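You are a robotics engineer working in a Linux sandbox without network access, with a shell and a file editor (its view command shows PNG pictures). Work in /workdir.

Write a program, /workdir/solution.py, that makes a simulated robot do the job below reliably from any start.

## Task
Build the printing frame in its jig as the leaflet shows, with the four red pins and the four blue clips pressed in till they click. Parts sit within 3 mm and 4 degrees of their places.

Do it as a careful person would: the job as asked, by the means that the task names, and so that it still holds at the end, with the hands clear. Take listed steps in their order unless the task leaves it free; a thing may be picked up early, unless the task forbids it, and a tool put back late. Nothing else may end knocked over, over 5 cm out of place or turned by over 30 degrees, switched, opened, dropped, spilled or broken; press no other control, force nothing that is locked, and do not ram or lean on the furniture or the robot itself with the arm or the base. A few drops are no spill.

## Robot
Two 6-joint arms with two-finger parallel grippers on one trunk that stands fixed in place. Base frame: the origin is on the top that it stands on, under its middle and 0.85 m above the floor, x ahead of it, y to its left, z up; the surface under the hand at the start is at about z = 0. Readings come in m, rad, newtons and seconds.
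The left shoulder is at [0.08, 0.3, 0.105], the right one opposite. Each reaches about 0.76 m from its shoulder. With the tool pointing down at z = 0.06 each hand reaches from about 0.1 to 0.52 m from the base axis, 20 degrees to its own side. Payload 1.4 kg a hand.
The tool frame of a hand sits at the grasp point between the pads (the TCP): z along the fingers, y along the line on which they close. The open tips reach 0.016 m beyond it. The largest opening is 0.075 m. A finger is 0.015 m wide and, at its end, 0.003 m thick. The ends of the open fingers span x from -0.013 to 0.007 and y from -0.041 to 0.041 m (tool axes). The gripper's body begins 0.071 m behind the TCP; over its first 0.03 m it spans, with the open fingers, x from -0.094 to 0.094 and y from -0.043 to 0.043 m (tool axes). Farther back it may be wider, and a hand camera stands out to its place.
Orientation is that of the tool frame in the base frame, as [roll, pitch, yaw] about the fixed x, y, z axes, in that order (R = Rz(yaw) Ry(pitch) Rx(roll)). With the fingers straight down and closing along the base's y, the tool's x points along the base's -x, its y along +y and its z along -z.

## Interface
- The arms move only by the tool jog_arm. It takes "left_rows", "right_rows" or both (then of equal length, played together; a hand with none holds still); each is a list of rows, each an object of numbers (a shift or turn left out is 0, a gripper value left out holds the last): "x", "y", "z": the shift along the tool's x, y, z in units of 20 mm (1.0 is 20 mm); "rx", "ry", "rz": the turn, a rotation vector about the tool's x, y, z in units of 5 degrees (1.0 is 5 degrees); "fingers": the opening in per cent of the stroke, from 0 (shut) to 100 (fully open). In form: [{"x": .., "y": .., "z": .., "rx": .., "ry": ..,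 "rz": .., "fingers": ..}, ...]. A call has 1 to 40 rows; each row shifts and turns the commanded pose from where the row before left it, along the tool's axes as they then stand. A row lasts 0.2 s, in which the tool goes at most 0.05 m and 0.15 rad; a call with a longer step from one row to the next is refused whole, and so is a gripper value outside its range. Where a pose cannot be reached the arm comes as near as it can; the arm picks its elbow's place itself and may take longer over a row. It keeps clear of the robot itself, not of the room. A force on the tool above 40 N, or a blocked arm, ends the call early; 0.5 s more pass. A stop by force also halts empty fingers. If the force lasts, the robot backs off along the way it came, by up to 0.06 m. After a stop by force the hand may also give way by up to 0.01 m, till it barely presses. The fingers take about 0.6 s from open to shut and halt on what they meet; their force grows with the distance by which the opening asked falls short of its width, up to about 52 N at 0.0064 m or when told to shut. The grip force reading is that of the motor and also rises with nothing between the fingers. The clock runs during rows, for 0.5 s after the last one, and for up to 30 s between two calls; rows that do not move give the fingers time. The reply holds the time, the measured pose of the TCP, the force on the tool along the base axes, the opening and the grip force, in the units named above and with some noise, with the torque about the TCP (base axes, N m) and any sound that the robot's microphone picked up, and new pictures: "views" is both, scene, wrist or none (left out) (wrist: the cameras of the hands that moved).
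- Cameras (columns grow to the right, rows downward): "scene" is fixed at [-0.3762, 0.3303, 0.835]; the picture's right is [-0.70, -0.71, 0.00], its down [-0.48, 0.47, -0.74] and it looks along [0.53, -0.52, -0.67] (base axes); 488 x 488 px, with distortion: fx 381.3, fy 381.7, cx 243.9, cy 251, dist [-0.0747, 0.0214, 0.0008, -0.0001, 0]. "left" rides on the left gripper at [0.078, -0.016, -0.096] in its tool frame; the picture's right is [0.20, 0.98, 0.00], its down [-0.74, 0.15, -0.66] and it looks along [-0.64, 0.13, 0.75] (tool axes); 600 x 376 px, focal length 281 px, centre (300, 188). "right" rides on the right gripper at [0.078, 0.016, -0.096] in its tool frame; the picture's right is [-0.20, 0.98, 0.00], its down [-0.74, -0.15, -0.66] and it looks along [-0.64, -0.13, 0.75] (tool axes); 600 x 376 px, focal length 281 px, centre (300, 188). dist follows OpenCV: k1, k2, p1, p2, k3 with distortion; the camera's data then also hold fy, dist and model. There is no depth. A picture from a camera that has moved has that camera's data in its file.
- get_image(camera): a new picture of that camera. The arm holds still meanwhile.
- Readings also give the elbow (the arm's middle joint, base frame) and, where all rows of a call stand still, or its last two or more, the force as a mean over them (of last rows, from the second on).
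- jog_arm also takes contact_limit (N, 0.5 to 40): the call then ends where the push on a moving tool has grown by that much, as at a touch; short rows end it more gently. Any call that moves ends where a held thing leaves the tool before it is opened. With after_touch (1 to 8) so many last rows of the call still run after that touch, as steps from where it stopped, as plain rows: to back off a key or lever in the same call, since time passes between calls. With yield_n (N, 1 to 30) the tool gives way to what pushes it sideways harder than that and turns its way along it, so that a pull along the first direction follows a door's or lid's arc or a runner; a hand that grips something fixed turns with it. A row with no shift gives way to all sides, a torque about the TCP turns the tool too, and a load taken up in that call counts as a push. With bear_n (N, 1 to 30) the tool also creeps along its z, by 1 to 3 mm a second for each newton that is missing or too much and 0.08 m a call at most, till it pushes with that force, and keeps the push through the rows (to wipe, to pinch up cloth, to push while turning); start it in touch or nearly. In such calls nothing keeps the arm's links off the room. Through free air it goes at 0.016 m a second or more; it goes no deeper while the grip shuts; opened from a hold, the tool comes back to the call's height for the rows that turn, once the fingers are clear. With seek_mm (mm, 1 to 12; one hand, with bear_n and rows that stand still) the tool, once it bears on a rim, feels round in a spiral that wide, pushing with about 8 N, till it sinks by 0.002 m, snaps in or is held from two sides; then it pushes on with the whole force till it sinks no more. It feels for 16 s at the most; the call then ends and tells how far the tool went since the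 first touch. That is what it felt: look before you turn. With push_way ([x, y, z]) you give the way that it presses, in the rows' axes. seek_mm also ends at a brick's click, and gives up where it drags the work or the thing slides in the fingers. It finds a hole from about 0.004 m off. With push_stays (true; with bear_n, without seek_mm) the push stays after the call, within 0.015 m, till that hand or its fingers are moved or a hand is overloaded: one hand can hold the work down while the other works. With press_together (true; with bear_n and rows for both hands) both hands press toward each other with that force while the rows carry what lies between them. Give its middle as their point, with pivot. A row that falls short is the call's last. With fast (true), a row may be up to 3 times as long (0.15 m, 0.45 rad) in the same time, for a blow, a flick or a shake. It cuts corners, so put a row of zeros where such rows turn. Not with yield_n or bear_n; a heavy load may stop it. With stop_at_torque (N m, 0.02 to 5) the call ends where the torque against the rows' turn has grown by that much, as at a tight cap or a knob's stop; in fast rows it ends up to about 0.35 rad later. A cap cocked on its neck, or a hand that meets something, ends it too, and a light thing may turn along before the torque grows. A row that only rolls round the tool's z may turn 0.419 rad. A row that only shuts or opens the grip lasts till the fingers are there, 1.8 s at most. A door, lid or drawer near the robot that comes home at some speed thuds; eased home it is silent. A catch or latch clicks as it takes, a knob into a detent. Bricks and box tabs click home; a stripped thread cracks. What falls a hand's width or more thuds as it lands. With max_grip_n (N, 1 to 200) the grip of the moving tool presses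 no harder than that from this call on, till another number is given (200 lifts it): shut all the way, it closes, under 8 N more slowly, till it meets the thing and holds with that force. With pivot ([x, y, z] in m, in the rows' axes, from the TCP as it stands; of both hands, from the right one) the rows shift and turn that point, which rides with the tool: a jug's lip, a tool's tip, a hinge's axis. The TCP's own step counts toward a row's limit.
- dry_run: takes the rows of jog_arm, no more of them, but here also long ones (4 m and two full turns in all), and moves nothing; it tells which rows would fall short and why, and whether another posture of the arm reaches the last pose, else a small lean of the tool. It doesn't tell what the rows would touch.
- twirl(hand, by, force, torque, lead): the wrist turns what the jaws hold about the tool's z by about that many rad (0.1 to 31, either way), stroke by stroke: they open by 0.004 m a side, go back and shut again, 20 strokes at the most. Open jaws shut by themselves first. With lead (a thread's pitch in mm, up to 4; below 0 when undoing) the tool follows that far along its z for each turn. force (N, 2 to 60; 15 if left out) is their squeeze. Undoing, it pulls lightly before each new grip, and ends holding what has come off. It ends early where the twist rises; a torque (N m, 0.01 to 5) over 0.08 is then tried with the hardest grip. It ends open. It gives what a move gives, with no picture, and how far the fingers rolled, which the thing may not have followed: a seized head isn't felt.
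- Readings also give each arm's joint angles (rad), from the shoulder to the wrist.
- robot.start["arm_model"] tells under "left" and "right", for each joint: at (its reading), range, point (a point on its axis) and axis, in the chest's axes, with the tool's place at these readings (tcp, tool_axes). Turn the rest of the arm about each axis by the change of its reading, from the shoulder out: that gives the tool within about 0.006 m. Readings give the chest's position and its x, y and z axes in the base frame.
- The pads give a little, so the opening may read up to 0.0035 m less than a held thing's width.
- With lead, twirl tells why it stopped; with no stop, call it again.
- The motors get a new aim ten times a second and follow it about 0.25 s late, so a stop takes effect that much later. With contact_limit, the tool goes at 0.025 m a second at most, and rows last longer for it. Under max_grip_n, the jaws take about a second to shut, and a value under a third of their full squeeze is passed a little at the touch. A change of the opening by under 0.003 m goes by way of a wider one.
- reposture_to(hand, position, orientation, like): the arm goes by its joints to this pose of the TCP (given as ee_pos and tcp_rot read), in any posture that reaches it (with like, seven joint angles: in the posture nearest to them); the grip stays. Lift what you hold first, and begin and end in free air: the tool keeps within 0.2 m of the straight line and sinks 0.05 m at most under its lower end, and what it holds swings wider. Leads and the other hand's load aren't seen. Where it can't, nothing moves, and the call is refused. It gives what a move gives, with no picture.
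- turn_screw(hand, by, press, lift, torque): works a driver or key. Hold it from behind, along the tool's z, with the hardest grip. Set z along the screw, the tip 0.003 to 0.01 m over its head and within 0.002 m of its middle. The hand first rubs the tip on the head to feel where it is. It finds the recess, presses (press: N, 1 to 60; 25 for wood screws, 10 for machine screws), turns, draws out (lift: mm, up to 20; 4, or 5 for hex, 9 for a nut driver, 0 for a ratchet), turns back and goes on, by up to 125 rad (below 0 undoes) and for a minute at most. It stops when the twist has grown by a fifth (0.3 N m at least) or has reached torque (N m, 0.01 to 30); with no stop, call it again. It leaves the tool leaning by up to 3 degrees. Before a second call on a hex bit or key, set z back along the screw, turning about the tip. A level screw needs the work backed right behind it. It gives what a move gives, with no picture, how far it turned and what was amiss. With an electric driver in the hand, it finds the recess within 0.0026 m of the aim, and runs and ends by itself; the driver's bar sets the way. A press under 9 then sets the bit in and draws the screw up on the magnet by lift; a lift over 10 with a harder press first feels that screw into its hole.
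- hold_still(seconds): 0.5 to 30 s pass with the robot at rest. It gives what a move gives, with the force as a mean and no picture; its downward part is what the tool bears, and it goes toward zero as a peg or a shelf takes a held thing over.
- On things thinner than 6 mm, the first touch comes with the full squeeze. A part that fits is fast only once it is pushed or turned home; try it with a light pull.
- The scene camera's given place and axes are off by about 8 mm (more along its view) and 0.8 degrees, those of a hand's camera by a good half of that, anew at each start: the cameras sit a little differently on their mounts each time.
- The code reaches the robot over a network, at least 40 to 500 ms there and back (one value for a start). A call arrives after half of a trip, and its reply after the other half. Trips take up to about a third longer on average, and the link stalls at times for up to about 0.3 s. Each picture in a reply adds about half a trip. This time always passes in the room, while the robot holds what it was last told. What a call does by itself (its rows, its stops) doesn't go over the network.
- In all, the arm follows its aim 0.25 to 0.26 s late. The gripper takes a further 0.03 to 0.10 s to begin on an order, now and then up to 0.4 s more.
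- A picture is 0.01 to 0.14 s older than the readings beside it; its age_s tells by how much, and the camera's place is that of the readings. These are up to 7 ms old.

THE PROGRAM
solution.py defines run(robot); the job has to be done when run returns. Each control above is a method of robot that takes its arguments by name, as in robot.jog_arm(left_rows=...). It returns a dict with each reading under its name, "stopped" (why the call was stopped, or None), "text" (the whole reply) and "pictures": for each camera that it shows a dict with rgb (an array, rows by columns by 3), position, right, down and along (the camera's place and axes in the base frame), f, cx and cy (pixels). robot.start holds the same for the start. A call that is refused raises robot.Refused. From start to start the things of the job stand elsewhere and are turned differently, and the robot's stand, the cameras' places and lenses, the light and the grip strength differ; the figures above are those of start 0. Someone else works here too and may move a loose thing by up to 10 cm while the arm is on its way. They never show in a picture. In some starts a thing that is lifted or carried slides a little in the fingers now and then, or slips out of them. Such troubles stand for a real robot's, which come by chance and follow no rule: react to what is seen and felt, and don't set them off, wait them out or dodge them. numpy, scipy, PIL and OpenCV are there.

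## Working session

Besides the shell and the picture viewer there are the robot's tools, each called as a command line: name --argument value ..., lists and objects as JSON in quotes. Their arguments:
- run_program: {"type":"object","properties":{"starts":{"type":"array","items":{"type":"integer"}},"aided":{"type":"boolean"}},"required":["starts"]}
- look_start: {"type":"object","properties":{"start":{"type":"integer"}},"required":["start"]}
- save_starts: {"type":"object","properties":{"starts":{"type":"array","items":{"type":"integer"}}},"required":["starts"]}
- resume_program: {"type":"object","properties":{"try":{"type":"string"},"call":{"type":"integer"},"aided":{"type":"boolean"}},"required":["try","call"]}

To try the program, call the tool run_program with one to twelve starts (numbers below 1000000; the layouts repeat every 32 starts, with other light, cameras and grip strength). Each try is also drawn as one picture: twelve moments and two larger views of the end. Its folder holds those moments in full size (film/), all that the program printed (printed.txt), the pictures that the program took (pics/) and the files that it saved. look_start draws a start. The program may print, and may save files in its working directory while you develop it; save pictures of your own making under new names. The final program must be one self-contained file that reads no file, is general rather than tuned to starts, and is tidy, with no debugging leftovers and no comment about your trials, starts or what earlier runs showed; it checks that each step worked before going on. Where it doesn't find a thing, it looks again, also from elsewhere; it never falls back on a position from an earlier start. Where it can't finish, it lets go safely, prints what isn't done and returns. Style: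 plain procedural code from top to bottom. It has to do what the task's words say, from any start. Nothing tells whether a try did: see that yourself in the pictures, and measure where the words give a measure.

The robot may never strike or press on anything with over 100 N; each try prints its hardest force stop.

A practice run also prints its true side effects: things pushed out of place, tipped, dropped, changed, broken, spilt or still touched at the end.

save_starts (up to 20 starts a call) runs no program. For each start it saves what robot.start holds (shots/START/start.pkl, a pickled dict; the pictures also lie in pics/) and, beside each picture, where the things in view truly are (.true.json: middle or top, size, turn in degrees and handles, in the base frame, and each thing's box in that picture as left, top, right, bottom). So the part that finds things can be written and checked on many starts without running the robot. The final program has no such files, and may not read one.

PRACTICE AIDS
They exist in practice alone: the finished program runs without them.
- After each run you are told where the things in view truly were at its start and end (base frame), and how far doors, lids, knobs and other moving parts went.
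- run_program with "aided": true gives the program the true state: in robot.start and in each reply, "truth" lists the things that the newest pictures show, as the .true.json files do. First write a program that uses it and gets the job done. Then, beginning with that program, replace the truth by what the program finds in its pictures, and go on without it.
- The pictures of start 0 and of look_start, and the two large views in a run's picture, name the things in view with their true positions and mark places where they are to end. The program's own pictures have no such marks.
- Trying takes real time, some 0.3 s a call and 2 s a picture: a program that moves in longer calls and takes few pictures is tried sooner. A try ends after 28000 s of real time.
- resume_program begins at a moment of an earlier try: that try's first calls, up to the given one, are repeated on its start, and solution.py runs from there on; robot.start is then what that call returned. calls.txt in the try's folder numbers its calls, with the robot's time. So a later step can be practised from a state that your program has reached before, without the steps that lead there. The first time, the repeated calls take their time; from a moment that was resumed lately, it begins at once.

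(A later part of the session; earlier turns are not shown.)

```bash
cd /workdir && ls && wc -l src/* && cat src/00_head* src/10_shapes* src/20_arms* src/22_room*
```

```text
__pycache__
ba2.py
build.py
dbg.py
dev.py
devrun.py
ed.py
errm.py
errm2.py
ev.py
g1.pkl
kin.py
lagm.py
lay.py
lay2.py
mem.txt
mont.py
o1.txt
o2.txt
ortho.py
pics
plot.py
runs
sfm.py
shots
solution.py
src
src_bak1
start0
sv.py
t1.py
t10.py
t11.py
t12.py
t13.py
t14.py
t15.py
t16.py
t17.py
t18.py
t19.py
t2.py
t20.py
t21.py
t22.py
t23.py
t24.py
t25.py
t26.py
t27.py
t3.py
t4.py
t5.py
t6.py
t7.py
t8.py
t9.py
tf.sh
tt.py
v
x1.py
x2.py
x3.py
x4.py
x5.py
x6.py
x7.py
   81 src/00_head.py
  177 src/10_shapes.py
  140 src/20_arms.py
   35 src/22_room.py
  189 src/25_motion.py
  152 src/30_edges.py
  172 src/32_search.py
  159 src/35_looking.py
   90 src/40_survey.py
  250 src/50_plans.py
  232 src/60_handling.py
  110 src/80_run.py
 1787 total
"""Builds the printing frame in its jig: long bars, short bars, pins, mesh panel, clips.

The arms' readings are some degrees off, so each arm first calibrates itself and its camera
on the jig. Parts are found by colour, measured by fitting their edges in the hand cameras,
and measured again in the fingers before they are set down.

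Poses are 4 x 4 matrices in the base frame, lengths are in metres unless MM is beside them.
A part's own frame has x along it, y toward its rebate and z up from its underside.
"""
import contextlib
import itertools
from types import SimpleNamespace

import cv2
import numpy as np
from scipy.optimize import linear_sum_assignment
from scipy.spatial import ConvexHull
from scipy.spatial.transform import Rotation

MM = 0.001
DEG = np.pi / 180


class Stuck(Exception):
    """A step failed for good."""


# ---------------------------------------------------------------- poses

def pose(shift=(0, 0, 0), turn=(0, 0, 0)):
    result = np.eye(4)
    result[:3, :3] = cv2.Rodrigues(np.array(turn, float))[0]
    result[:3, 3] = shift
    return result


def flat_pose(x, y, z, yaw=0.0):
    return pose((x, y, z), (0, 0, yaw))


def inverse(frame):
    result = np.eye(4)
    result[:3, :3] = frame[:3, :3].T
    result[:3, 3] = -frame[:3, 3] @ frame[:3, :3]
    return result


def between(start, end):
    """Shift and turn from one pose to another, in the axes of the first."""
    step = inverse(start) @ end
    return np.r_[step[:3, 3], Rotation.from_matrix(step[:3, :3]).as_rotvec()]


def nudged(frame, step):
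    return frame @ pose(step[:3], step[3:6])


def raised(frame, height):
    return pose((0, 0, height)) @ frame


def placed(frame, points):
    return np.asarray(points, float) @ frame[:3, :3].T + frame[:3, 3]


def yaw_of(frame):
    return np.arctan2(frame[1, 0], frame[0, 0])


def levelled(frame, height):
    return flat_pose(*frame[:2, 3], height, yaw_of(frame))


def tilt_of(frame):
    return np.arccos(np.clip(frame[2, 2], -1, 1))


def length(vector):
    return np.linalg.norm(vector, axis=-1)


# ---------------------------------------------------------------- shapes

def box(x0, x1, y0, y1, z0, z1):
    return np.sort(np.array([(x0, y0, z0), (x1, y1, z1)], float), axis=0) * MM


def box_corners(block):
    return np.array(list(itertools.product(*block.T)))


def lathe(x, y, profile, sides=36):
    """Points of an upright round body, from (height, radius) pairs."""
    angles = np.arange(sides) * 2 * np.pi / sides
    return np.array([(x + r * np.cos(a), y + r * np.sin(a), z)
                     for z, r in profile for a in angles]) * MM


def walls_of(points):
    """The planes that bound a convex body, as rows (normal, offset)."""
    return np.unique(ConvexHull(points).equations.round(6), axis=0)


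def within(points, blocks):
    return np.any([((points > b[0]) & (points < b[1])).all(1) for b in blocks], axis=0)


def face_rims(blocks, pitch):
    """Samples on the rims of the open faces of joined boxes: point, way into the face, normal."""
    axes, samples, hair = np.eye(3), [], 0.1 * MM
    for block, (up, across, along), top, side in itertools.product(
            blocks, itertools.permutations(range(3)), (0, 1), (0, 1)):
        count = max(1, round((block[1, along] - block[0, along]) / pitch))
        points = np.zeros((count, 3))
        points[:, up], points[:, across] = block[top, up], block[side, across]
        points[:, along] = np.linspace(block[0, along], block[1, along], 2 * count + 1)[1::2]
        normal, inward = axes[up] * (2 * top - 1), axes[across] * (1 - 2 * side)
        covered = within(points + hair * (normal + inward), blocks)
        goes_on = within(points - hair * (normal + inward), blocks)
        walled = within(points + hair * (normal - inward), blocks)
        samples += [(p, inward, normal) for p in points[~covered & (walled | ~goes_on)]]
    return samples


def hole_rim(x, y, z, radius, up, count=20):
    ways = lathe(0, 0, [(0, 1)], count) / MM
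    return [((np.array([x, y, z]) + radius * way) * MM, way, np.array([0, 0, up])) for way in ways]


def make_shape(key, blocks=(), rims=(), dots=(), rounds=(), bodies=()):
    """key weighs red, green and blue so that the part's faces outshine what is round them.
    dots are the rims of small spots of another colour, rounds are bodies that are known by their outline."""
    bodies = [box_corners(b) for b in blocks] + list(bodies)
    corners, rims = np.vstack(bodies), np.array([*rims, *dots]).reshape(-1, 3, 3)
    shape = SimpleNamespace(key=key, rims=rims, is_dot=np.arange(len(rims))[::-1] < len(dots), rounds=rounds,
                            bodies=bodies, solids=[walls_of(body) for body in bodies], corners=corners,
                            skin=np.vstack([corners, rims[::5, 0]]), middle=(corners.min(0) + corners.max(0)) / 2,
                            size=length(np.ptp(corners, axis=0)) / 2)
    shape.pieces = [(shape, np.eye(4))]
    return shape


PLATE, STOP_TOP, BAR_HEIGHT, LAP, REBATE_FLOOR, PEG_TOP = 16, 25, 24, 12, 20, 33
PEGS = [(x, 3.3) for x in (-68, -32, 32, 68)]
PIN_SHAFT = [(0, 2.1), (4, 3.9), (22, 3.9)]
PIN_HEAD = [(22, 8.2), (23, 8.9), (32, 8.9), (33, 8.2)]
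SIGNS = list(itertools.product((1, -1), repeat=2))


def jig_shape():
    stops, rims = [], []
    for sx, sy in SIGNS:
        for (x0, x1, y0, y1), ramp_side in (((133.5, 141, 71.5, 111), (sx, 0, 0)),
                                            ((90, 131, 103.5, 111), (0, sy, 0)),
                                            ((65.5, 94, 58.5, 66.5), (0, -sy, 0))):
            stops.append(box(sx * x0, sx * x1, sy * y0, sy * y1, PLATE, STOP_TOP))
            rims += [r for r in face_rims(stops[-1:], 3 * MM)
                     if r[2][2] > 0 and r[1] @ ramp_side < 0.5]
    return make_shape((1, 1, 1), stops + [box(-145, 145, -115, 115, 0, PLATE)], rims)


def plate_shape():
    blocks = [box(-145, 145, -115, 115, 0, PLATE)]
    return make_shape((2, -1, -1), blocks, face_rims(blocks, 8 * MM))


def rack_shape():
    blocks = [box(-100, 100, -15, 15, 0, 24)]
    holes = [rim for x in (-75, -25, 25, 75) for rim in hole_rim(x, 0, 24, 4.4, 1, 12)]
    return make_shape((1, 0, -1), blocks, face_rims(blocks, 4 * MM) + holes)


def long_bar_shape():
    blocks = [box(-130, 130, -15, 15, 0, LAP), box(-99.4, 99.4, -15, 15, LAP, REBATE_FLOOR),
              box(-99.4, 99.4, -15, 8.8, REBATE_FLOOR, BAR_HEIGHT)]
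    rims = face_rims(blocks, 3 * MM)
    for x in (-115, 115):
        rims += hole_rim(x, 0, LAP, 4.5, 1) + hole_rim(x, 0, 0, 4.5, -1)
    return make_shape((1, 0, -1), blocks, rims, [rim for x, y in PEGS for rim in hole_rim(x, y, PEG_TOP, 1.8, 1, 12)],
                      bodies=[lathe(x, y, [(BAR_HEIGHT, 2.8), (PEG_TOP, 1.6)], 6) for x, y in PEGS])


def short_bar_shape():
    blocks = [box(-69.4, 69.4, -15, 15, 0, REBATE_FLOOR), box(-69.4, 69.4, -15, 8.8, REBATE_FLOOR, BAR_HEIGHT),
              box(69.4, 100, -15, 15, LAP, BAR_HEIGHT), box(-69.4, -100, -15, 15, LAP, BAR_HEIGHT)]
    rims = face_rims(blocks, 3 * MM)
    for x in (-85, 85):
        rims += hole_rim(x, 0, BAR_HEIGHT, 4.5, 1) + hole_rim(x, 0, LAP, 4.5, -1)
    return make_shape((1, 0, -1), blocks, rims)


def mesh_shape():
    rim = [box(-98, 98, 61 * s, 75 * s, 0, 4) for s in (1, -1)]
    rim += [box(91 * s, 105 * s, -68, 68, 0, 4) for s in (1, -1)]
    rim += [box(91 * s, 103.2 * s, -29.5, 29.5, 4, 15) for s in (1, -1)]
    return make_shape((0, 0, 1), rim + [box(-91, 91, -61, 61, 0.5, 1)], face_rims(rim, 4 * MM))


def clip_shape():
    """Its rounded edges make it look a little smaller than 60 x 22 x 10 mm."""
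    blocks = [box(-29.83, 29.83, -10.83, 10.83, 0.17, 9.83)]
    rims = face_rims(blocks, 2 * MM)
    for x in (-18, 18):
        rims += hole_rim(x, 0, 9.83, 3.5, 1) + hole_rim(x, 0, 0.17, 3.5, -1)
    return make_shape((-1, 0, 1), blocks, rims)


def pin_shape():
    return make_shape((1, -1, 0), rounds=[lathe(0, 0, PIN_SHAFT), lathe(0, 0, PIN_HEAD)],
                      bodies=[lathe(0, 0, PIN_SHAFT, 12), lathe(0, 0, PIN_HEAD, 18)])


SHAPES = {"jig": jig_shape(), "plate": plate_shape(), "pin rack": rack_shape(),
          "long bar": long_bar_shape(), "short bar": short_bar_shape(), "mesh": mesh_shape(),
          "clip": clip_shape(), "pin": pin_shape()}
BOARD = 8 * MM


def places(turns, spots):
    return [flat_pose(0, 0, PLATE * MM, turn * DEG) @ pose(np.multiply(spot, MM)) for turn in turns for spot in spots]


# Where the parts belong, in the jig's axes and in the leaflet's order. Once pinned, the frame is one body.
PLACES = {"long bar": places((0, 180), [(0, -85, 0)]),
          "short bar": places((90, 270), [(0, -115, 0)]),
          "pin": places((0, 180), [(-115, -85, 2), (115, -85, 2)]),
          "mesh": places([0], [(0, 0, REBATE_FLOOR)]),
          "clip": places((0, 180), [(x, -85 + PEGS[0][1], BAR_HEIGHT) for x in (-50, 50)])}
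IN_FRAME = ("long bar", "short bar", "pin")
SHAPES["frame"] = SimpleNamespace(pieces=[(SHAPES[kind], place) for kind in IN_FRAME for place in PLACES[kind]])

# Colours as hue, the hue's leeway, least and most saturation, and the chroma that counts in full.
BROWN, WOOD, GREEN = (10, 22, 0.13, 0.6, 8), (36, 11, 0.3, 0.8, 30), (125, 55, 0.05, 0.3, 4)
BLUE, RED, YELLOW = (223, 13, 0.35, 1.1, 140), (0, 13, 0.45, 1.1, 130), (50, 9, 0.5, 1.1, 60)


def kind_facts(count, colour, patch, levels, leaning):
    """How many there are, the patch that they show from above and how high over the ground,
    and how far they may lean about x and y."""
    return SimpleNamespace(count=count, colour=colour, patch=np.array(patch) * MM, levels=np.array(levels) * MM,
                           doubt=np.r_[6 * MM, 6 * MM, 5 * MM, leaning, 0.1])


KINDS = {"long bar": kind_facts(2, WOOD, (260, 30), [20], (0.15, 0.03)),
         "pin rack": kind_facts(1, WOOD, (200, 30), [24], (0.002, 0.002)),
         "short bar": kind_facts(2, WOOD, (200, 30), [22], (0.15, 0.03)),
         "pin": kind_facts(4, RED, (18, 18), [29, 9], (0.2, 0.2)),
         "mesh": kind_facts(1, YELLOW, (182, 122), [4], (0.03, 0.03)),
         "clip": kind_facts(4, BLUE, (60, 22), [9], (0.2, 0.12))}


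def new_part(kind, frame):
    """seat is the place in the frame that the part has been put in, if any; home tells that it is done."""
    return SimpleNamespace(kind=kind, shape=SHAPES[kind], pose=frame, seat=None, home=False, failures=0)


def middle(part):
    return placed(part.pose, part.shape.middle)
# ---------------------------------------------------------------- the arms' geometry

JOINT_RANGE = np.array([(-2.5, -1.5, 0.42, -1.52, 0.3, -2.045), (2.5, 2.0, 3.0, 1.52, 2.84, 2.045)])
JOINT_AXES = np.array([(0, 0, 1), (0, 1, 0), (0, 1, 0), (0, 1, 0), (-1, 0, 0), (0, 0, 1)])
FOOT, SHOULDER, UPPER_ARM, FOREARM = (0.06, 0.3), (0.02, 0, 0.105), 0.264, (-0.06, 0, 0.245)
WRIST, TCP, HAND_WEIGHT_AT = 0.074, (0.044, 0, 0.1663), (-0.035, 0, -0.09)


def links(arm, joints):
    """The frame of each joint and, last, of the tool, in an arm without errors."""
    shifts = [(FOOT[0], FOOT[1] * arm.side, 0), SHOULDER, (0, 0, UPPER_ARM), FOREARM, (0, 0, WRIST), (0, 0, 0)]
    turns = JOINT_AXES * (joints - (0, 0, 0, 0, np.pi / 2, 0))[:, None]
    return np.array(list(itertools.accumulate([*map(pose, shifts, turns), pose(TCP)], np.matmul)))


def jacobian(frames, point):
    axes = np.einsum("jab,jb->ja", frames[:6, :3, :3], JOINT_AXES)
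    return np.vstack([np.cross(axes, point - frames[:6, :3, 3]).T, axes.T])


def plain_joints(arm, tool):
    """Joint angles of an arm without errors for one or many tool poses; nan out of reach."""
    wrist = tool[..., :3, 3] - tool[..., :3, :3] @ TCP - (FOOT[0], FOOT[1] * arm.side, 0)
    swing = np.arctan2(wrist[..., 1], wrist[..., 0])
    cos, sin = np.cos(swing)[..., None], np.sin(swing)[..., None]
    outward, sideways = cos * tool[..., 0, :3] + sin * tool[..., 1, :3], cos * tool[..., 1, :3] - sin * tool[..., 0, :3]
    pitch = np.arctan2(outward[..., 2], tool[..., 2, 2]) % (2 * np.pi)
    out = length(wrist[..., :2]) - SHOULDER[0] - WRIST * np.sin(pitch)
    up = wrist[..., 2] - SHOULDER[2] - WRIST * np.cos(pitch)
    forearm = length(FOREARM)
    with np.errstate(invalid="ignore"):
        bend = np.arccos((out ** 2 + up ** 2 - UPPER_ARM ** 2 - forearm ** 2) / (2 * UPPER_ARM * forearm))
    shoulder = np.arctan2(out, up) - np.arctan2(forearm * np.sin(bend), UPPER_ARM + forearm * np.cos(bend))
    elbow = bend - np.arctan2(FOREARM[0], FOREARM[2])
    return np.stack([swing, shoulder, elbow, pitch - shoulder - elbow,
                     np.arccos(np.clip(-sideways[..., 2], -1, 1)),
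                     np.arctan2(sideways[..., 0], sideways[..., 1])], axis=-1)


# What the readings miss, as usual value and spread: the foot's pose, the joints' zeros, their sag
# per metre of the hand's lever, their play, and the camera's pose on its mount.
AT_FOOT, ZERO, SAG, PLAY, MOUNT = (slice(k, k + 6) for k in range(0, 30, 6))
USUAL_ERRORS = np.array([(0, 0, 0, 0, -13, 0), (0, 0, 0, 0, 0, 0), (0, 22, 0, 120, 75, 4),
                         (-2.7, -1.2, 0, -1.3, -2.8, -1.8), (0, 0, 0, 0, 0, 0)]).ravel() * 1e-3
ERROR_SPREAD = np.array([(14, 14, 3, 5, 6, 1), (12, 10, 10, 45, 45, 45), (0.1, 6, 12, 25, 20, 5),
                         (0.4, 0.4, 0.4, 0.4, 0.4, 0.4), (3, 3, 7, 5, 5, 5)]).ravel() * 1e-3


def levers(arm, angles):
    """The lever of the hand's weight about each joint."""
    frames = links(arm, angles)
    return -jacobian(frames, placed(frames[-1], HAND_WEIGHT_AT))[2]


def joint_errors(arm, errors, readings, way):
    """What the readings lack of the true angles; way tells how each joint last turned."""
    return errors[ZERO] + errors[SAG] * levers(arm, readings + errors[ZERO]) + errors[PLAY] * way


def foot_error(arm, errors):
    foot = pose((FOOT[0], FOOT[1] * arm.side, 0))
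    return nudged(foot, errors[AT_FOOT]) @ inverse(foot)


def true_tool(arm, errors, readings, way):
    return foot_error(arm, errors) @ links(arm, readings + joint_errors(arm, errors, readings, way))[-1]


def tool_of(arm):
    return true_tool(arm, arm.errors, arm.readings, arm.way)


def angles_of(arm):
    return arm.readings + joint_errors(arm, arm.errors, arm.readings, arm.way)


def angles_for(arm, tool):
    return plain_joints(arm, inverse(foot_error(arm, arm.errors)) @ tool)


def tool_at(arm, angles):
    return foot_error(arm, arm.errors) @ links(arm, angles)[-1]


def joint_room(arm, angles):
    """How far the tightest joint is from the end of its range; below zero out of reach."""
    readings = angles - arm.errors[ZERO]
    room = np.minimum(readings - JOINT_RANGE[0], JOINT_RANGE[1] - readings).min(-1)
    return np.nan_to_num(room, nan=-1.0)


def crowds(arm, tools):
    """Whether the hand or the wrist would come too near the other arm."""
    points = np.array([(0, 0, 0), (0.08, 0, -0.1), (-0.044, 0, -0.24)]) @ np.swapaxes(tools[..., :2, :3], -1, -2)
    return length(points + tools[..., None, :2, 3] - (FOOT[0], -FOOT[1] * arm.side)).min(-1) < 0.16


# ---------------------------------------------------------------- the hand's shape

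STROKE, TIP = 75 * MM, 15 * MM
FINGER = [(15, -3, 7.7, 2.5), (-13, -22, 8.2, 6.5), (-50, -46, 8.5, 25), (-64, -50, 9, 25)]
HAND_BODY = [box(-94, 12, -45, 45, -170, -64), box(12, 94, -35, 35, -125, -78)]


def finger_parts(gap):
    """Corners of the fingers' convex pieces in the tool frame, from FINGER's cuts (z, x, x, thickness)."""
    cuts = [np.array([(x, y, z) for x in (near, far) for y in (0, thick)]) * MM + (0, gap / 2, 0)
            for z, far, near, thick in FINGER]
    return [np.vstack(pair) * (1, side, 1) for pair in zip(cuts, cuts[1:]) for side in (1, -1)]


def finger_skin():
    """Points on the shut fingers, and the side toward which each opens."""
    points = []
    for z in np.r_[15:-13:-4, -13:-65:-10]:
        far, near, thick = (np.interp(-z, -np.array(FINGER)[:, 0], column) for column in np.array(FINGER).T[1:])
        points += [(x, y, z) for x in np.linspace(far, near, 4) for y in (0, thick)]
    return np.vstack([points, np.multiply(points, (1, -1, 1))]) * MM, np.repeat([1, -1], len(points))


def body_skin(margin=6 * MM):
    points = []
    for low, high in HAND_BODY:
        grid = np.array(list(itertools.product(*map(np.linspace, low - margin, high + margin, (8, 7, 3)))))
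        points.append(grid[~within(grid, [(low, high)]) & (grid[:, 2] > low[2]) | (grid[:, 2] > high[2])])
    return np.vstack(points)


(FINGER_SKIN, FINGER_SIDE), BODY_SKIN = finger_skin(), body_skin()


def hand_skin(gaps):
    """Points on the hand in the tool frame, for one or many openings."""
    sides = np.r_[FINGER_SIDE, np.zeros(len(BODY_SKIN))][:, None] * (0, 0.5, 0)
    return np.vstack([FINGER_SKIN, BODY_SKIN]) + np.multiply.outer(gaps, sides)


def lowest(frames, points):
    """Height of the lowest of these points, for one or many poses of their frame."""
    return (frames[..., 2, :3] @ points.T).min(-1) + frames[..., 2, 3]
# ---------------------------------------------------------------- maps of heights

WORK_AREA = np.array([(-0.04, -0.92), (0.76, 0.56)])
MAP_X, MAP_Y = np.meshgrid(*(np.arange(low, high - MM / 2, MM) for low, high in WORK_AREA.T), indexing="ij")


def cells(points):
    index = np.rint((points[..., :2] - WORK_AREA[0]) / MM).astype(int)
    return tuple(np.clip(index[..., k], 0, MAP_X.shape[k] - 1) for k in (0, 1))


def widened(heights, millimetres):
    return cv2.dilate(heights, cv2.getStructuringElement(cv2.MORPH_ELLIPSE, (2 * millimetres + 1,) * 2))


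def walls_round(jig_place):
    """Heights of the robot's trunk and feet, and of the leaflet and ink that stand behind the jig."""
    robot = (np.hypot(MAP_X, MAP_Y) < 0.05) | (np.hypot(MAP_X - FOOT[0], np.abs(MAP_Y) - FOOT[1]) < 0.07)
    behind = np.clip(4 * (MAP_X - jig_place[0] - 0.24), 0, 0.3) * (MAP_Y > jig_place[1] - 0.12)
    heights = np.maximum(0.6 * robot, behind)
    return np.float32(np.where(heights > 0, heights, -3 * MM))


def relief(parts):
    heights = np.full(MAP_X.shape, -1, np.float32)
    for body in sorted((placed(part.pose, b) for part in parts for b in part.shape.bodies), key=lambda b: b[:, 2].max()):
        outline = cv2.convexHull(np.int32((body[:, 1::-1] - WORK_AREA[0, ::-1]) / MM * 16))
        cv2.fillConvexPoly(heights, outline, float(body[:, 2].max()), shift=4)
    return heights


def clash(heights, frames, points):
    """How deep the deepest point lies under the map, for one or many poses of the points' frame."""
    world = points @ np.swapaxes(frames[..., :3, :3], -1, -2) + frames[..., None, :3, 3]
    return (heights[cells(world)] - world[..., 2]).max(-1)
```

```bash
cd /workdir && cat src/25_motion* src/30_edges* 
```

```text
# ---------------------------------------------------------------- moving

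FRICTION = np.array([8, 2.5, 13, 21, 18, 15.5]) * 1e-3
FRICTION_PER_LEVER = np.array([0, 66, 18, 0, 0, 0]) * 1e-3
DROOP_PER_LEVER = np.array([0, -9, -13, 0, -38, 0]) * 1e-3
STIFFNESS = np.array([80, 80, 80, 10, 10, 10])
SMALLEST_TURN = np.array([0.8, 0.8, 0.8, 1.5, 1.5, 2.5]) * 1e-3
CLEAR_HEIGHT, CARRY_HEIGHT = 80 * MM, 66 * MM


def tool_reading(arm, reply):
    turn = Rotation.from_euler("xyz", reply[arm.name + "_tcp_rot"])
    return pose(reply[arm.name + "_ee_pos"], turn.as_rotvec())


def camera_reading(picture):
    turn = Rotation.from_matrix(np.column_stack([picture[k] for k in ("right", "down", "along")]))
    return pose(picture["position"], turn.as_rotvec())


def take_readings(arm, reply):
    arm.reply = reply
    arm.readings = plain_joints(arm, tool_reading(arm, reply))
    arm.gap = reply[arm.name + "_finger_gap"]
    arm.sounds += str(reply.get("heard") or "")
    arm.picture = (reply.get("pictures") or {}).get(arm.name)


def new_arm(robot, name):
    """aim is the joints' command, bias what it needs beyond their friction, load what the hand holds."""
    arm = SimpleNamespace(robot=robot, name=name, side=1 if name == "left" else -1, errors=USUAL_ERRORS.copy(),
                          way=np.zeros(6), bias=np.zeros(6), load=None, grip=None, planned_grip=None,
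                          picked_at=None, sounds="", parked=False, walls=None)
    take_readings(arm, robot.start)
    arm.mount = inverse(tool_reading(arm, robot.start)) @ camera_reading(robot.start["pictures"][name])
    regain(arm)
    return arm


def lead(arm, angles):
    """How far the aim has to be ahead of the joints for them to go on turning."""
    lever = levers(arm, angles)
    return arm.bias + DROOP_PER_LEVER * lever + arm.way * (FRICTION + FRICTION_PER_LEVER * np.abs(lever))


def regain(arm):
    """Sets the command to where the arm stands, when it is not known."""
    reply, arm.aim = arm.reply, arm.readings
    try:
        take_readings(arm, arm.robot.reposture_to(hand=arm.name, position=reply[arm.name + "_ee_pos"],
                                                  orientation=reply[arm.name + "_tcp_rot"],
                                                  like=reply[arm.name + "_joint angles"]))
    except arm.robot.Refused:
        arm.aim = arm.readings + lead(arm, arm.readings)


def send(arm, aims, opening=None, picture=False, rest=1, **options):
    """Plays joint aims as rows, one row each unless the step is too long. Raises Stuck if they are cut short."""
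    rows, frame, arm.parked = [], links(arm, arm.aim)[-1], False
    for begin, end in zip([arm.aim, *aims], aims):
        halves = np.array([links(arm, aim)[-1] for aim in np.linspace(begin, end, 3)])
        step = np.abs([between(*halves[:2]), between(*halves[1:])]).max(0) * 2
        for aim in np.linspace(begin, end, int(max(length(step[:3]) / 0.04, length(step[3:]) / 0.125)) + 2)[1:]:
            step, frame = between(frame, links(arm, aim)[-1]), links(arm, aim)[-1]
            rows.append(dict(zip(("x", "y", "z", "rx", "ry", "rz"), np.r_[step[:3] / 0.02, step[3:] / (5 * DEG)].tolist())))
    rows += [{"x": 0} for _ in range(rest)]
    if opening is not None:
        rows[0]["fingers"] = float(np.clip(100 * opening / STROKE, 0, 100))
    for first in range(0, len(rows), 40):
        views = "wrist" if picture and first + 40 >= len(rows) else "none"
        take_readings(arm, arm.robot.jog_arm(**{arm.name + "_rows": rows[first:first + 40]}, views=views, **options))
        trouble = arm.reply["stopped"] or ("short by" in arm.reply["text"] and "it could not follow")
        if trouble:
            harmless = not (arm.reply["stopped"] or len(aims) or picture)
            regain(arm)
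            if not harmless:
                raise Stuck(f"the {arm.name} arm was stopped: {trouble}")
    arm.aim = aims[-1] if len(aims) else arm.aim


def drive(arm, path, free=True, **options):
    """Takes the joints through these true angles, each aimed ahead by its friction.

    A free move is one that should touch nothing: its error goes into the bias.
    """
    aims, here, turned = [arm.aim], angles_of(arm), np.zeros(6, bool)
    for angles in path:
        turning = np.abs(angles - here) > SMALLEST_TURN
        arm.way, here = np.where(turning, np.sign(angles - here), arm.way), np.where(turning, angles, here)
        readings = here - joint_errors(arm, arm.errors, here - arm.errors[ZERO], arm.way)
        aims.append(np.where(turning, np.clip(readings + lead(arm, here), *JOINT_RANGE), aims[-1]))
        turned |= turning
    send(arm, aims[1:], **options)
    if free:
        arm.bias = np.clip(arm.bias + 0.25 * turned * np.clip(here - angles_of(arm), -0.015, 0.015), -0.02, 0.02)


def eased(count):
    return (1 - np.cos(np.linspace(0, np.pi, count + 1)[1:])) / 2


def line(arm, begin, end, pace=12 * MM):
    """True angles along the straight line between two tool poses, as far as it can be reached."""
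    step = between(begin, end)
    way = max(length(step[:3]), 0.2 * length(step[3:]))
    if way < 0.1 * MM:
        return []
    path = angles_for(arm, np.array([nudged(begin, step * share) for share in eased(int(way / pace) + 2)]))
    return list(itertools.takewhile(lambda angles: np.isfinite(angles).all(), path))


def miss(arm, tool):
    """How far the worst point of the load, or else of the fingertips, is from where this tool pose would have it.
    Height counts half."""
    points = placed(arm.grip, arm.load.shape.corners) if arm.load else box_corners(box(-15, 15, -15, 15, 0, 15))
    return length((placed(tool, points) - placed(tool_of(arm), points)) * (1, 1, 0.5)).max()


def settle(arm, tool, within, tries, free=True):
    for _ in range(tries):
        if miss(arm, tool) < within:
            break
        drive(arm, line(arm, tool_of(arm), tool, 6 * MM), free)


def arrive(arm, tool, path, leeway, free=True, **options):
    """Follows a path to a tool pose and makes sure that the hand has got there."""
    drive(arm, path, free, **options)
    settle(arm, tool, 1.2 * MM, 3, free)
    if miss(arm, tool) > leeway:
        raise Stuck(f"something is in the way of the {arm.name} hand")


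def bulk(arm):
    """Points on the hand and on what it holds, in the tool frame."""
    points = hand_skin(arm.gap)
    return np.vstack([points, placed(arm.grip, arm.load.shape.skin)]) if arm.load else points


def lifted_clear(arm, angles, points, height):
    """These angles, or the like with the tool raised until none of the points is under that height."""
    for _ in range(30):
        tool = tool_at(arm, angles)
        lack = height - lowest(tool, points)
        if lack < 0.5 * MM:
            break
        higher = angles_for(arm, raised(tool, min(lack, 10 * MM)))
        angles = higher if joint_room(arm, higher) > 0.02 else angles - (0, 0.02, 0, 0, 0, 0)
    return angles


def crossing(arm, begin, end, points, height):
    """A way between two postures above that height, bowed in or out as far as the walls ask."""
    shares = eased(int(np.abs((end - begin) * (2, 2, 2, 1, 1, 1)).max() / (0.07 if arm.load else 0.1)) + 2)[:, None]
    walls, tried = widened(arm.walls, 12), []
    for bow in (0, -0.2, 0.2, -0.4, 0.4, -0.7):
        path = begin + (end - begin) * shares + bow * np.sin(np.pi * shares) * (0, 1, -1.35, 0.35, 0, 0)
        path = [lifted_clear(arm, angles, points, height) for angles in path]
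        depth = clash(walls, np.array([tool_at(arm, angles) for angles in path]), points)
        tried.append((np.clip(depth, 0, 0.03).sum() + 0.05 * abs(bow), path))
        if depth.max() < 0:
            break
    return min(tried, key=lambda t: t[0])[1]


def travel(arm, tool, **options):
    """Up, across and down to a tool pose."""
    points, goal = bulk(arm), angles_for(arm, tool)
    if joint_room(arm, goal) < 0:
        raise Stuck(f"the {arm.name} arm cannot reach")
    height = CARRY_HEIGHT if arm.load else CLEAR_HEIGHT
    begin, end = (lifted_clear(arm, angles, points, height) for angles in (angles_of(arm), goal))
    path = line(arm, tool_of(arm), tool_at(arm, begin), 20 * MM) + crossing(arm, begin, end, points, height)
    drive(arm, path + line(arm, tool_at(arm, end), tool), **options)


def park(arm):
    if not arm.parked:
        travel(arm, tool_at(arm, np.array([1.3 * arm.side, 0.1, 1.35, 1.3, np.pi / 2, 0])))
        arm.parked = True


def make_way(job, arm):
    """Parks the other arm. A stop of one arm also resets the command of the parked one."""
    for other in job.arms:
        if other is not arm:
            park(other)
    if arm.parked:
        regain(arm)
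# ---------------------------------------------------------------- fitting shapes to pictures

def project(view, points):
    """Pixel (as an array index) and depth of points in the base frame."""
    local = (points - view.camera[:3, 3]) @ view.camera[:3, :3]
    depth = np.maximum(local[..., 2], 1e-3)
    return local[..., :2] / depth[..., None] * view.focal + view.centre, depth


def in_picture(view, pixels, border):
    size = np.array(view.rgb.shape[1::-1])
    return ((pixels > border) & (pixels < size - 1 - border)).all(-1)


def sample(image, pixels):
    grid = pixels.astype(np.float32)
    return np.float32(cv2.remap(image, grid[..., 0], grid[..., 1], cv2.INTER_LINEAR, borderMode=cv2.BORDER_REPLICATE))


def hidden(eye, points, frame, solids, grow):
    """Which points lie behind one of the convex solids, each grown by so much."""
    back = inverse(frame)
    eye, rays = placed(back, eye), placed(back, points) - placed(back, eye)
    result = np.zeros(len(points), bool)
    for walls in solids:
        slope = rays @ walls[:, :3].T + 1e-12
        reach = (grow - walls[:, 3] - walls[:, :3] @ eye) / slope
        enter = np.where(slope < 0, reach, 0).max(1)
        result |= enter < np.where(slope > 0, reach, 1).min(1)
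    return result


def round_outline(view, frame, body):
    """Points on a round body's outline, with the outline's direction, in the body's frame."""
    pixels, _ = project(view, placed(frame, body))
    ring = cv2.convexHull(pixels.astype(np.float32), returnPoints=False)[:, 0]
    loop = np.r_[ring, ring[0]]
    way = np.r_[0, np.cumsum(length(np.diff(pixels[loop], axis=0)))]
    marks = np.linspace(0, way[-1], int(np.clip(way[-1] / 3, 10, 60)), endpoint=False)
    points, ahead, behind = (np.column_stack([np.interp(marks + lead, way, c, period=way[-1]) for c in body[loop].T])
                             for lead in (0, 0.7, -0.7))
    return points, ahead - behind, body.mean(0) - points


def visible_edges(view, shape, frame, others):
    """Edge samples that the view should show: points in the part's frame, normals in the picture,
    the change of colour that is expected along these, and whether they run across the part.

    On the outline that change is toward the part's own colour; within it, upper faces are the brighter ones.
    """
    eye = view.camera[:3, 3]
    points, inward, normals = shape.rims.transpose(1, 0, 2)
    sight, along = placed(inverse(frame), eye) - points, np.cross(normals, inward)
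    facing = ((normals * sight).sum(1) > 0.12 * length(sight)) & ~(shape.is_dot & (length(sight) > 0.2))
    groups = [[values[facing] for values in (points, along, inward, normals @ frame[2, :3] > 0.6,
                                             shape.is_dot, shape.is_dot | (np.abs(along[:, 0]) < 0.999))]]
    for number, body in enumerate(shape.rounds):
        points, along, inward = round_outline(view, frame, body)
        groups.append([points, along, inward, *(np.full(len(points), flag) for flag in (False, False, number > 0))])
    points, along, inward, upward, is_dot, across = (np.concatenate(values) for values in zip(*groups))
    world = placed(frame, points)
    pixels, depth = project(view, world)
    along, inward = (project(view, placed(frame, points + w / (length(w)[:, None] + 1e-12) * 1e-4))[0] - pixels
                     for w in (along, inward))
    normals = along[:, ::-1] * (1, -1) / (length(along)[:, None] + 1e-12)
    normals *= np.sign((normals * inward).sum(1))[:, None]
    seen = in_picture(view, pixels, 3) & (depth > 0.03)
    seen[seen] = ~hidden(eye, world[seen], frame, shape.solids, -0.1 * MM)
    seen[seen] = ~hidden(eye, world[seen], view.tool, view.hand, 1.2 * MM)
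    near = [other for other in others if length(middle(other) - frame[:3, 3]) < other.shape.size + shape.size + 0.05]
    for other in near:
        seen[seen] = ~hidden(eye, world[seen], other.pose, other.shape.solids, -0.1 * MM)
    beyond = placed(view.camera, np.c_[(pixels - normals - view.centre) / view.focal, np.ones(len(points))])[seen]
    inner = np.zeros(len(points), bool)
    for other_pose, solids in [(frame, shape.solids)] + [(o.pose, o.shape.solids) for o in near if o.shape.key == shape.key]:
        inner[seen] |= hidden(eye, beyond, other_pose, solids, 0)
    used = seen & (~inner | upward)
    keys = np.where((inner & ~is_dot)[used, None], (1, 1, 1), shape.key)
    return points[used], normals[used], keys / length(keys)[:, None], across[used]


def edges_of_pieces(view, shape, frame, others):
    """The visible edges of all of a shape's pieces, in the shape's frame."""
    pieces, edges = [SimpleNamespace(shape=piece, pose=frame @ offset) for piece, offset in shape.pieces], []
    for piece, (_, offset) in zip(pieces, shape.pieces):
        points, *rest = visible_edges(view, piece.shape, piece.pose, [*(p for p in pieces if p is not piece), *others])
        edges.append((placed(offset, points), *rest))
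    return [np.concatenate(values) for values in zip(*edges)]


def find_edges(view, pixels, normals, keys, reach):
    """How far along each normal the nearest strong change of the expected kind lies, in pixels,
    its trust (0 to 1), and how much of it is a rise in brightness (-1 to 1)."""
    steps = np.arange(-np.ceil(reach) - 1.5, np.ceil(reach) + 1.6, 0.5)
    line = pixels[:, None] + normals[:, None] * steps[:, None]
    side = normals[:, None, ::-1] * (1, -1)
    profile = sum(sample(view.rgb, line + s * side) for s in (-1.2, 0, 1.2)) / 3
    change, steps = (profile[:, 4:] - profile[:, :-4]) / 2, steps[2:-2]
    rise, wanted = length(change), np.einsum("nsc,nc->ns", change, keys)
    shade = np.sqrt(np.clip(160 / (profile[:, 2:-2].max(2) + 1), 1, 3))
    worth = np.minimum(rise, 5 * wanted) * shade
    peak = (rise[:, 1:-1] >= rise[:, :-2]) & (rise[:, 1:-1] > rise[:, 2:])
    score = np.where(peak, np.sqrt(np.clip(worth[:, 1:-1], 0, 40)), 0) * np.exp(-(steps[1:-1] / reach) ** 2)
    rows, best = np.arange(len(rise)), score.argmax(1) + 1
    before, top, after = (rise[rows, best + k] for k in (-1, 0, 1))
    fine = np.clip((after - before) / np.maximum(2 * top - before - after, 1e-3) / 2, -0.5, 0.5)
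    trust = np.clip((worth[rows, best] - 3) / 7, 0, 1) * (score.max(1) > 0)
    return steps[best] + 0.5 * fine, trust, change[rows, best].mean(1) * 3 ** 0.5 / (top + 1e-3)


def edge_terms(view, frame, edges, shift, reach):
    """Misfit of each edge sample, its trust, and its slopes: for a step of the part, glare, a shift of the picture."""
    points, normals, keys, _ = edges
    pixels, depth = project(view, placed(frame, points))
    misfit, trust, brighter = find_edges(view, pixels + shift, normals, keys, reach)
    lean = -(normals * (pixels - view.centre)).sum(1)
    pull = np.c_[normals * view.focal, lean] / depth[:, None] @ view.camera[:3, :3].T @ frame[:3, :3]
    return misfit + normals @ shift, trust, np.c_[pull, np.cross(points, pull), -brighter], normals


def fit(shape, views, guess, doubt, reach=8, others=()):
    """Fits a shape's edges to the views. doubt is the spread round the guess, in the shape's axes or as columns.

    The result has the pose, its information matrix, the number of edge samples that were found
    where they belong (hits) and their share of those that should show, along and across (quality). Several views may
    each be a little shifted, as the camera's pose is not known exactly.
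    """
    frame, step = guess, np.zeros(7 + 2 * len(views))
    prior = np.diag(1 / np.r_[np.ones(6), 0.3, np.full(2 * len(views), 1.5 if len(views) > 1 else 0.001)] ** 2)
    prior[:6, :6] = np.linalg.inv(doubt @ doubt.T if doubt.ndim == 2 else np.diag(doubt ** 2))
    for turn, width in enumerate(np.r_[np.geomspace(max(reach, 2), 2, 5), 2, 2]):
        if turn % 2 == 0:
            edges = [edges_of_pieces(view, shape, frame, others) for view in views]
        terms = []
        for k, view in enumerate(views):
            if len(edges[k][0]):
                misfit, trust, slope, normals = edge_terms(view, frame, edges[k], step[7 + 2 * k:9 + 2 * k], width)
                terms.append((misfit, trust, np.c_[slope, np.kron(np.eye(len(views))[k], normals)]))
        if not terms:
            return SimpleNamespace(pose=guess, information=np.zeros((6, 6)), hits=0, quality=0.0)
        misfit, trust, slope = (np.concatenate(t) for t in zip(*terms))
        step[:6] = 0
        pull = prior[:, :6] @ between(frame, guess)
        for scale in width * np.array([0.8, 0.5, 0.3, 0.25]):
            weight = trust / (1 + ((misfit - slope @ step) / scale) ** 2) ** 2 / (0.5 * width) ** 2
            information = slope.T @ (slope * weight[:, None])
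            step = np.linalg.solve(information + prior, slope.T @ (weight * misfit) + pull)
        frame = nudged(frame, step)
    hit, across = trust * (np.abs(misfit - slope @ step) < 0.9), np.concatenate([e[3] for e in edges])
    quality = np.sqrt(np.prod([(hit[group].sum() + 3 * hit.mean()) / (group.sum() + 3) for group in (across, ~across)]))
    shared = information[:6, 6:] @ np.linalg.solve((information + prior)[6:, 6:], information[6:, :6])
    return SimpleNamespace(pose=frame, information=information[:6, :6] - shared, hits=hit.sum(), quality=quality)
```

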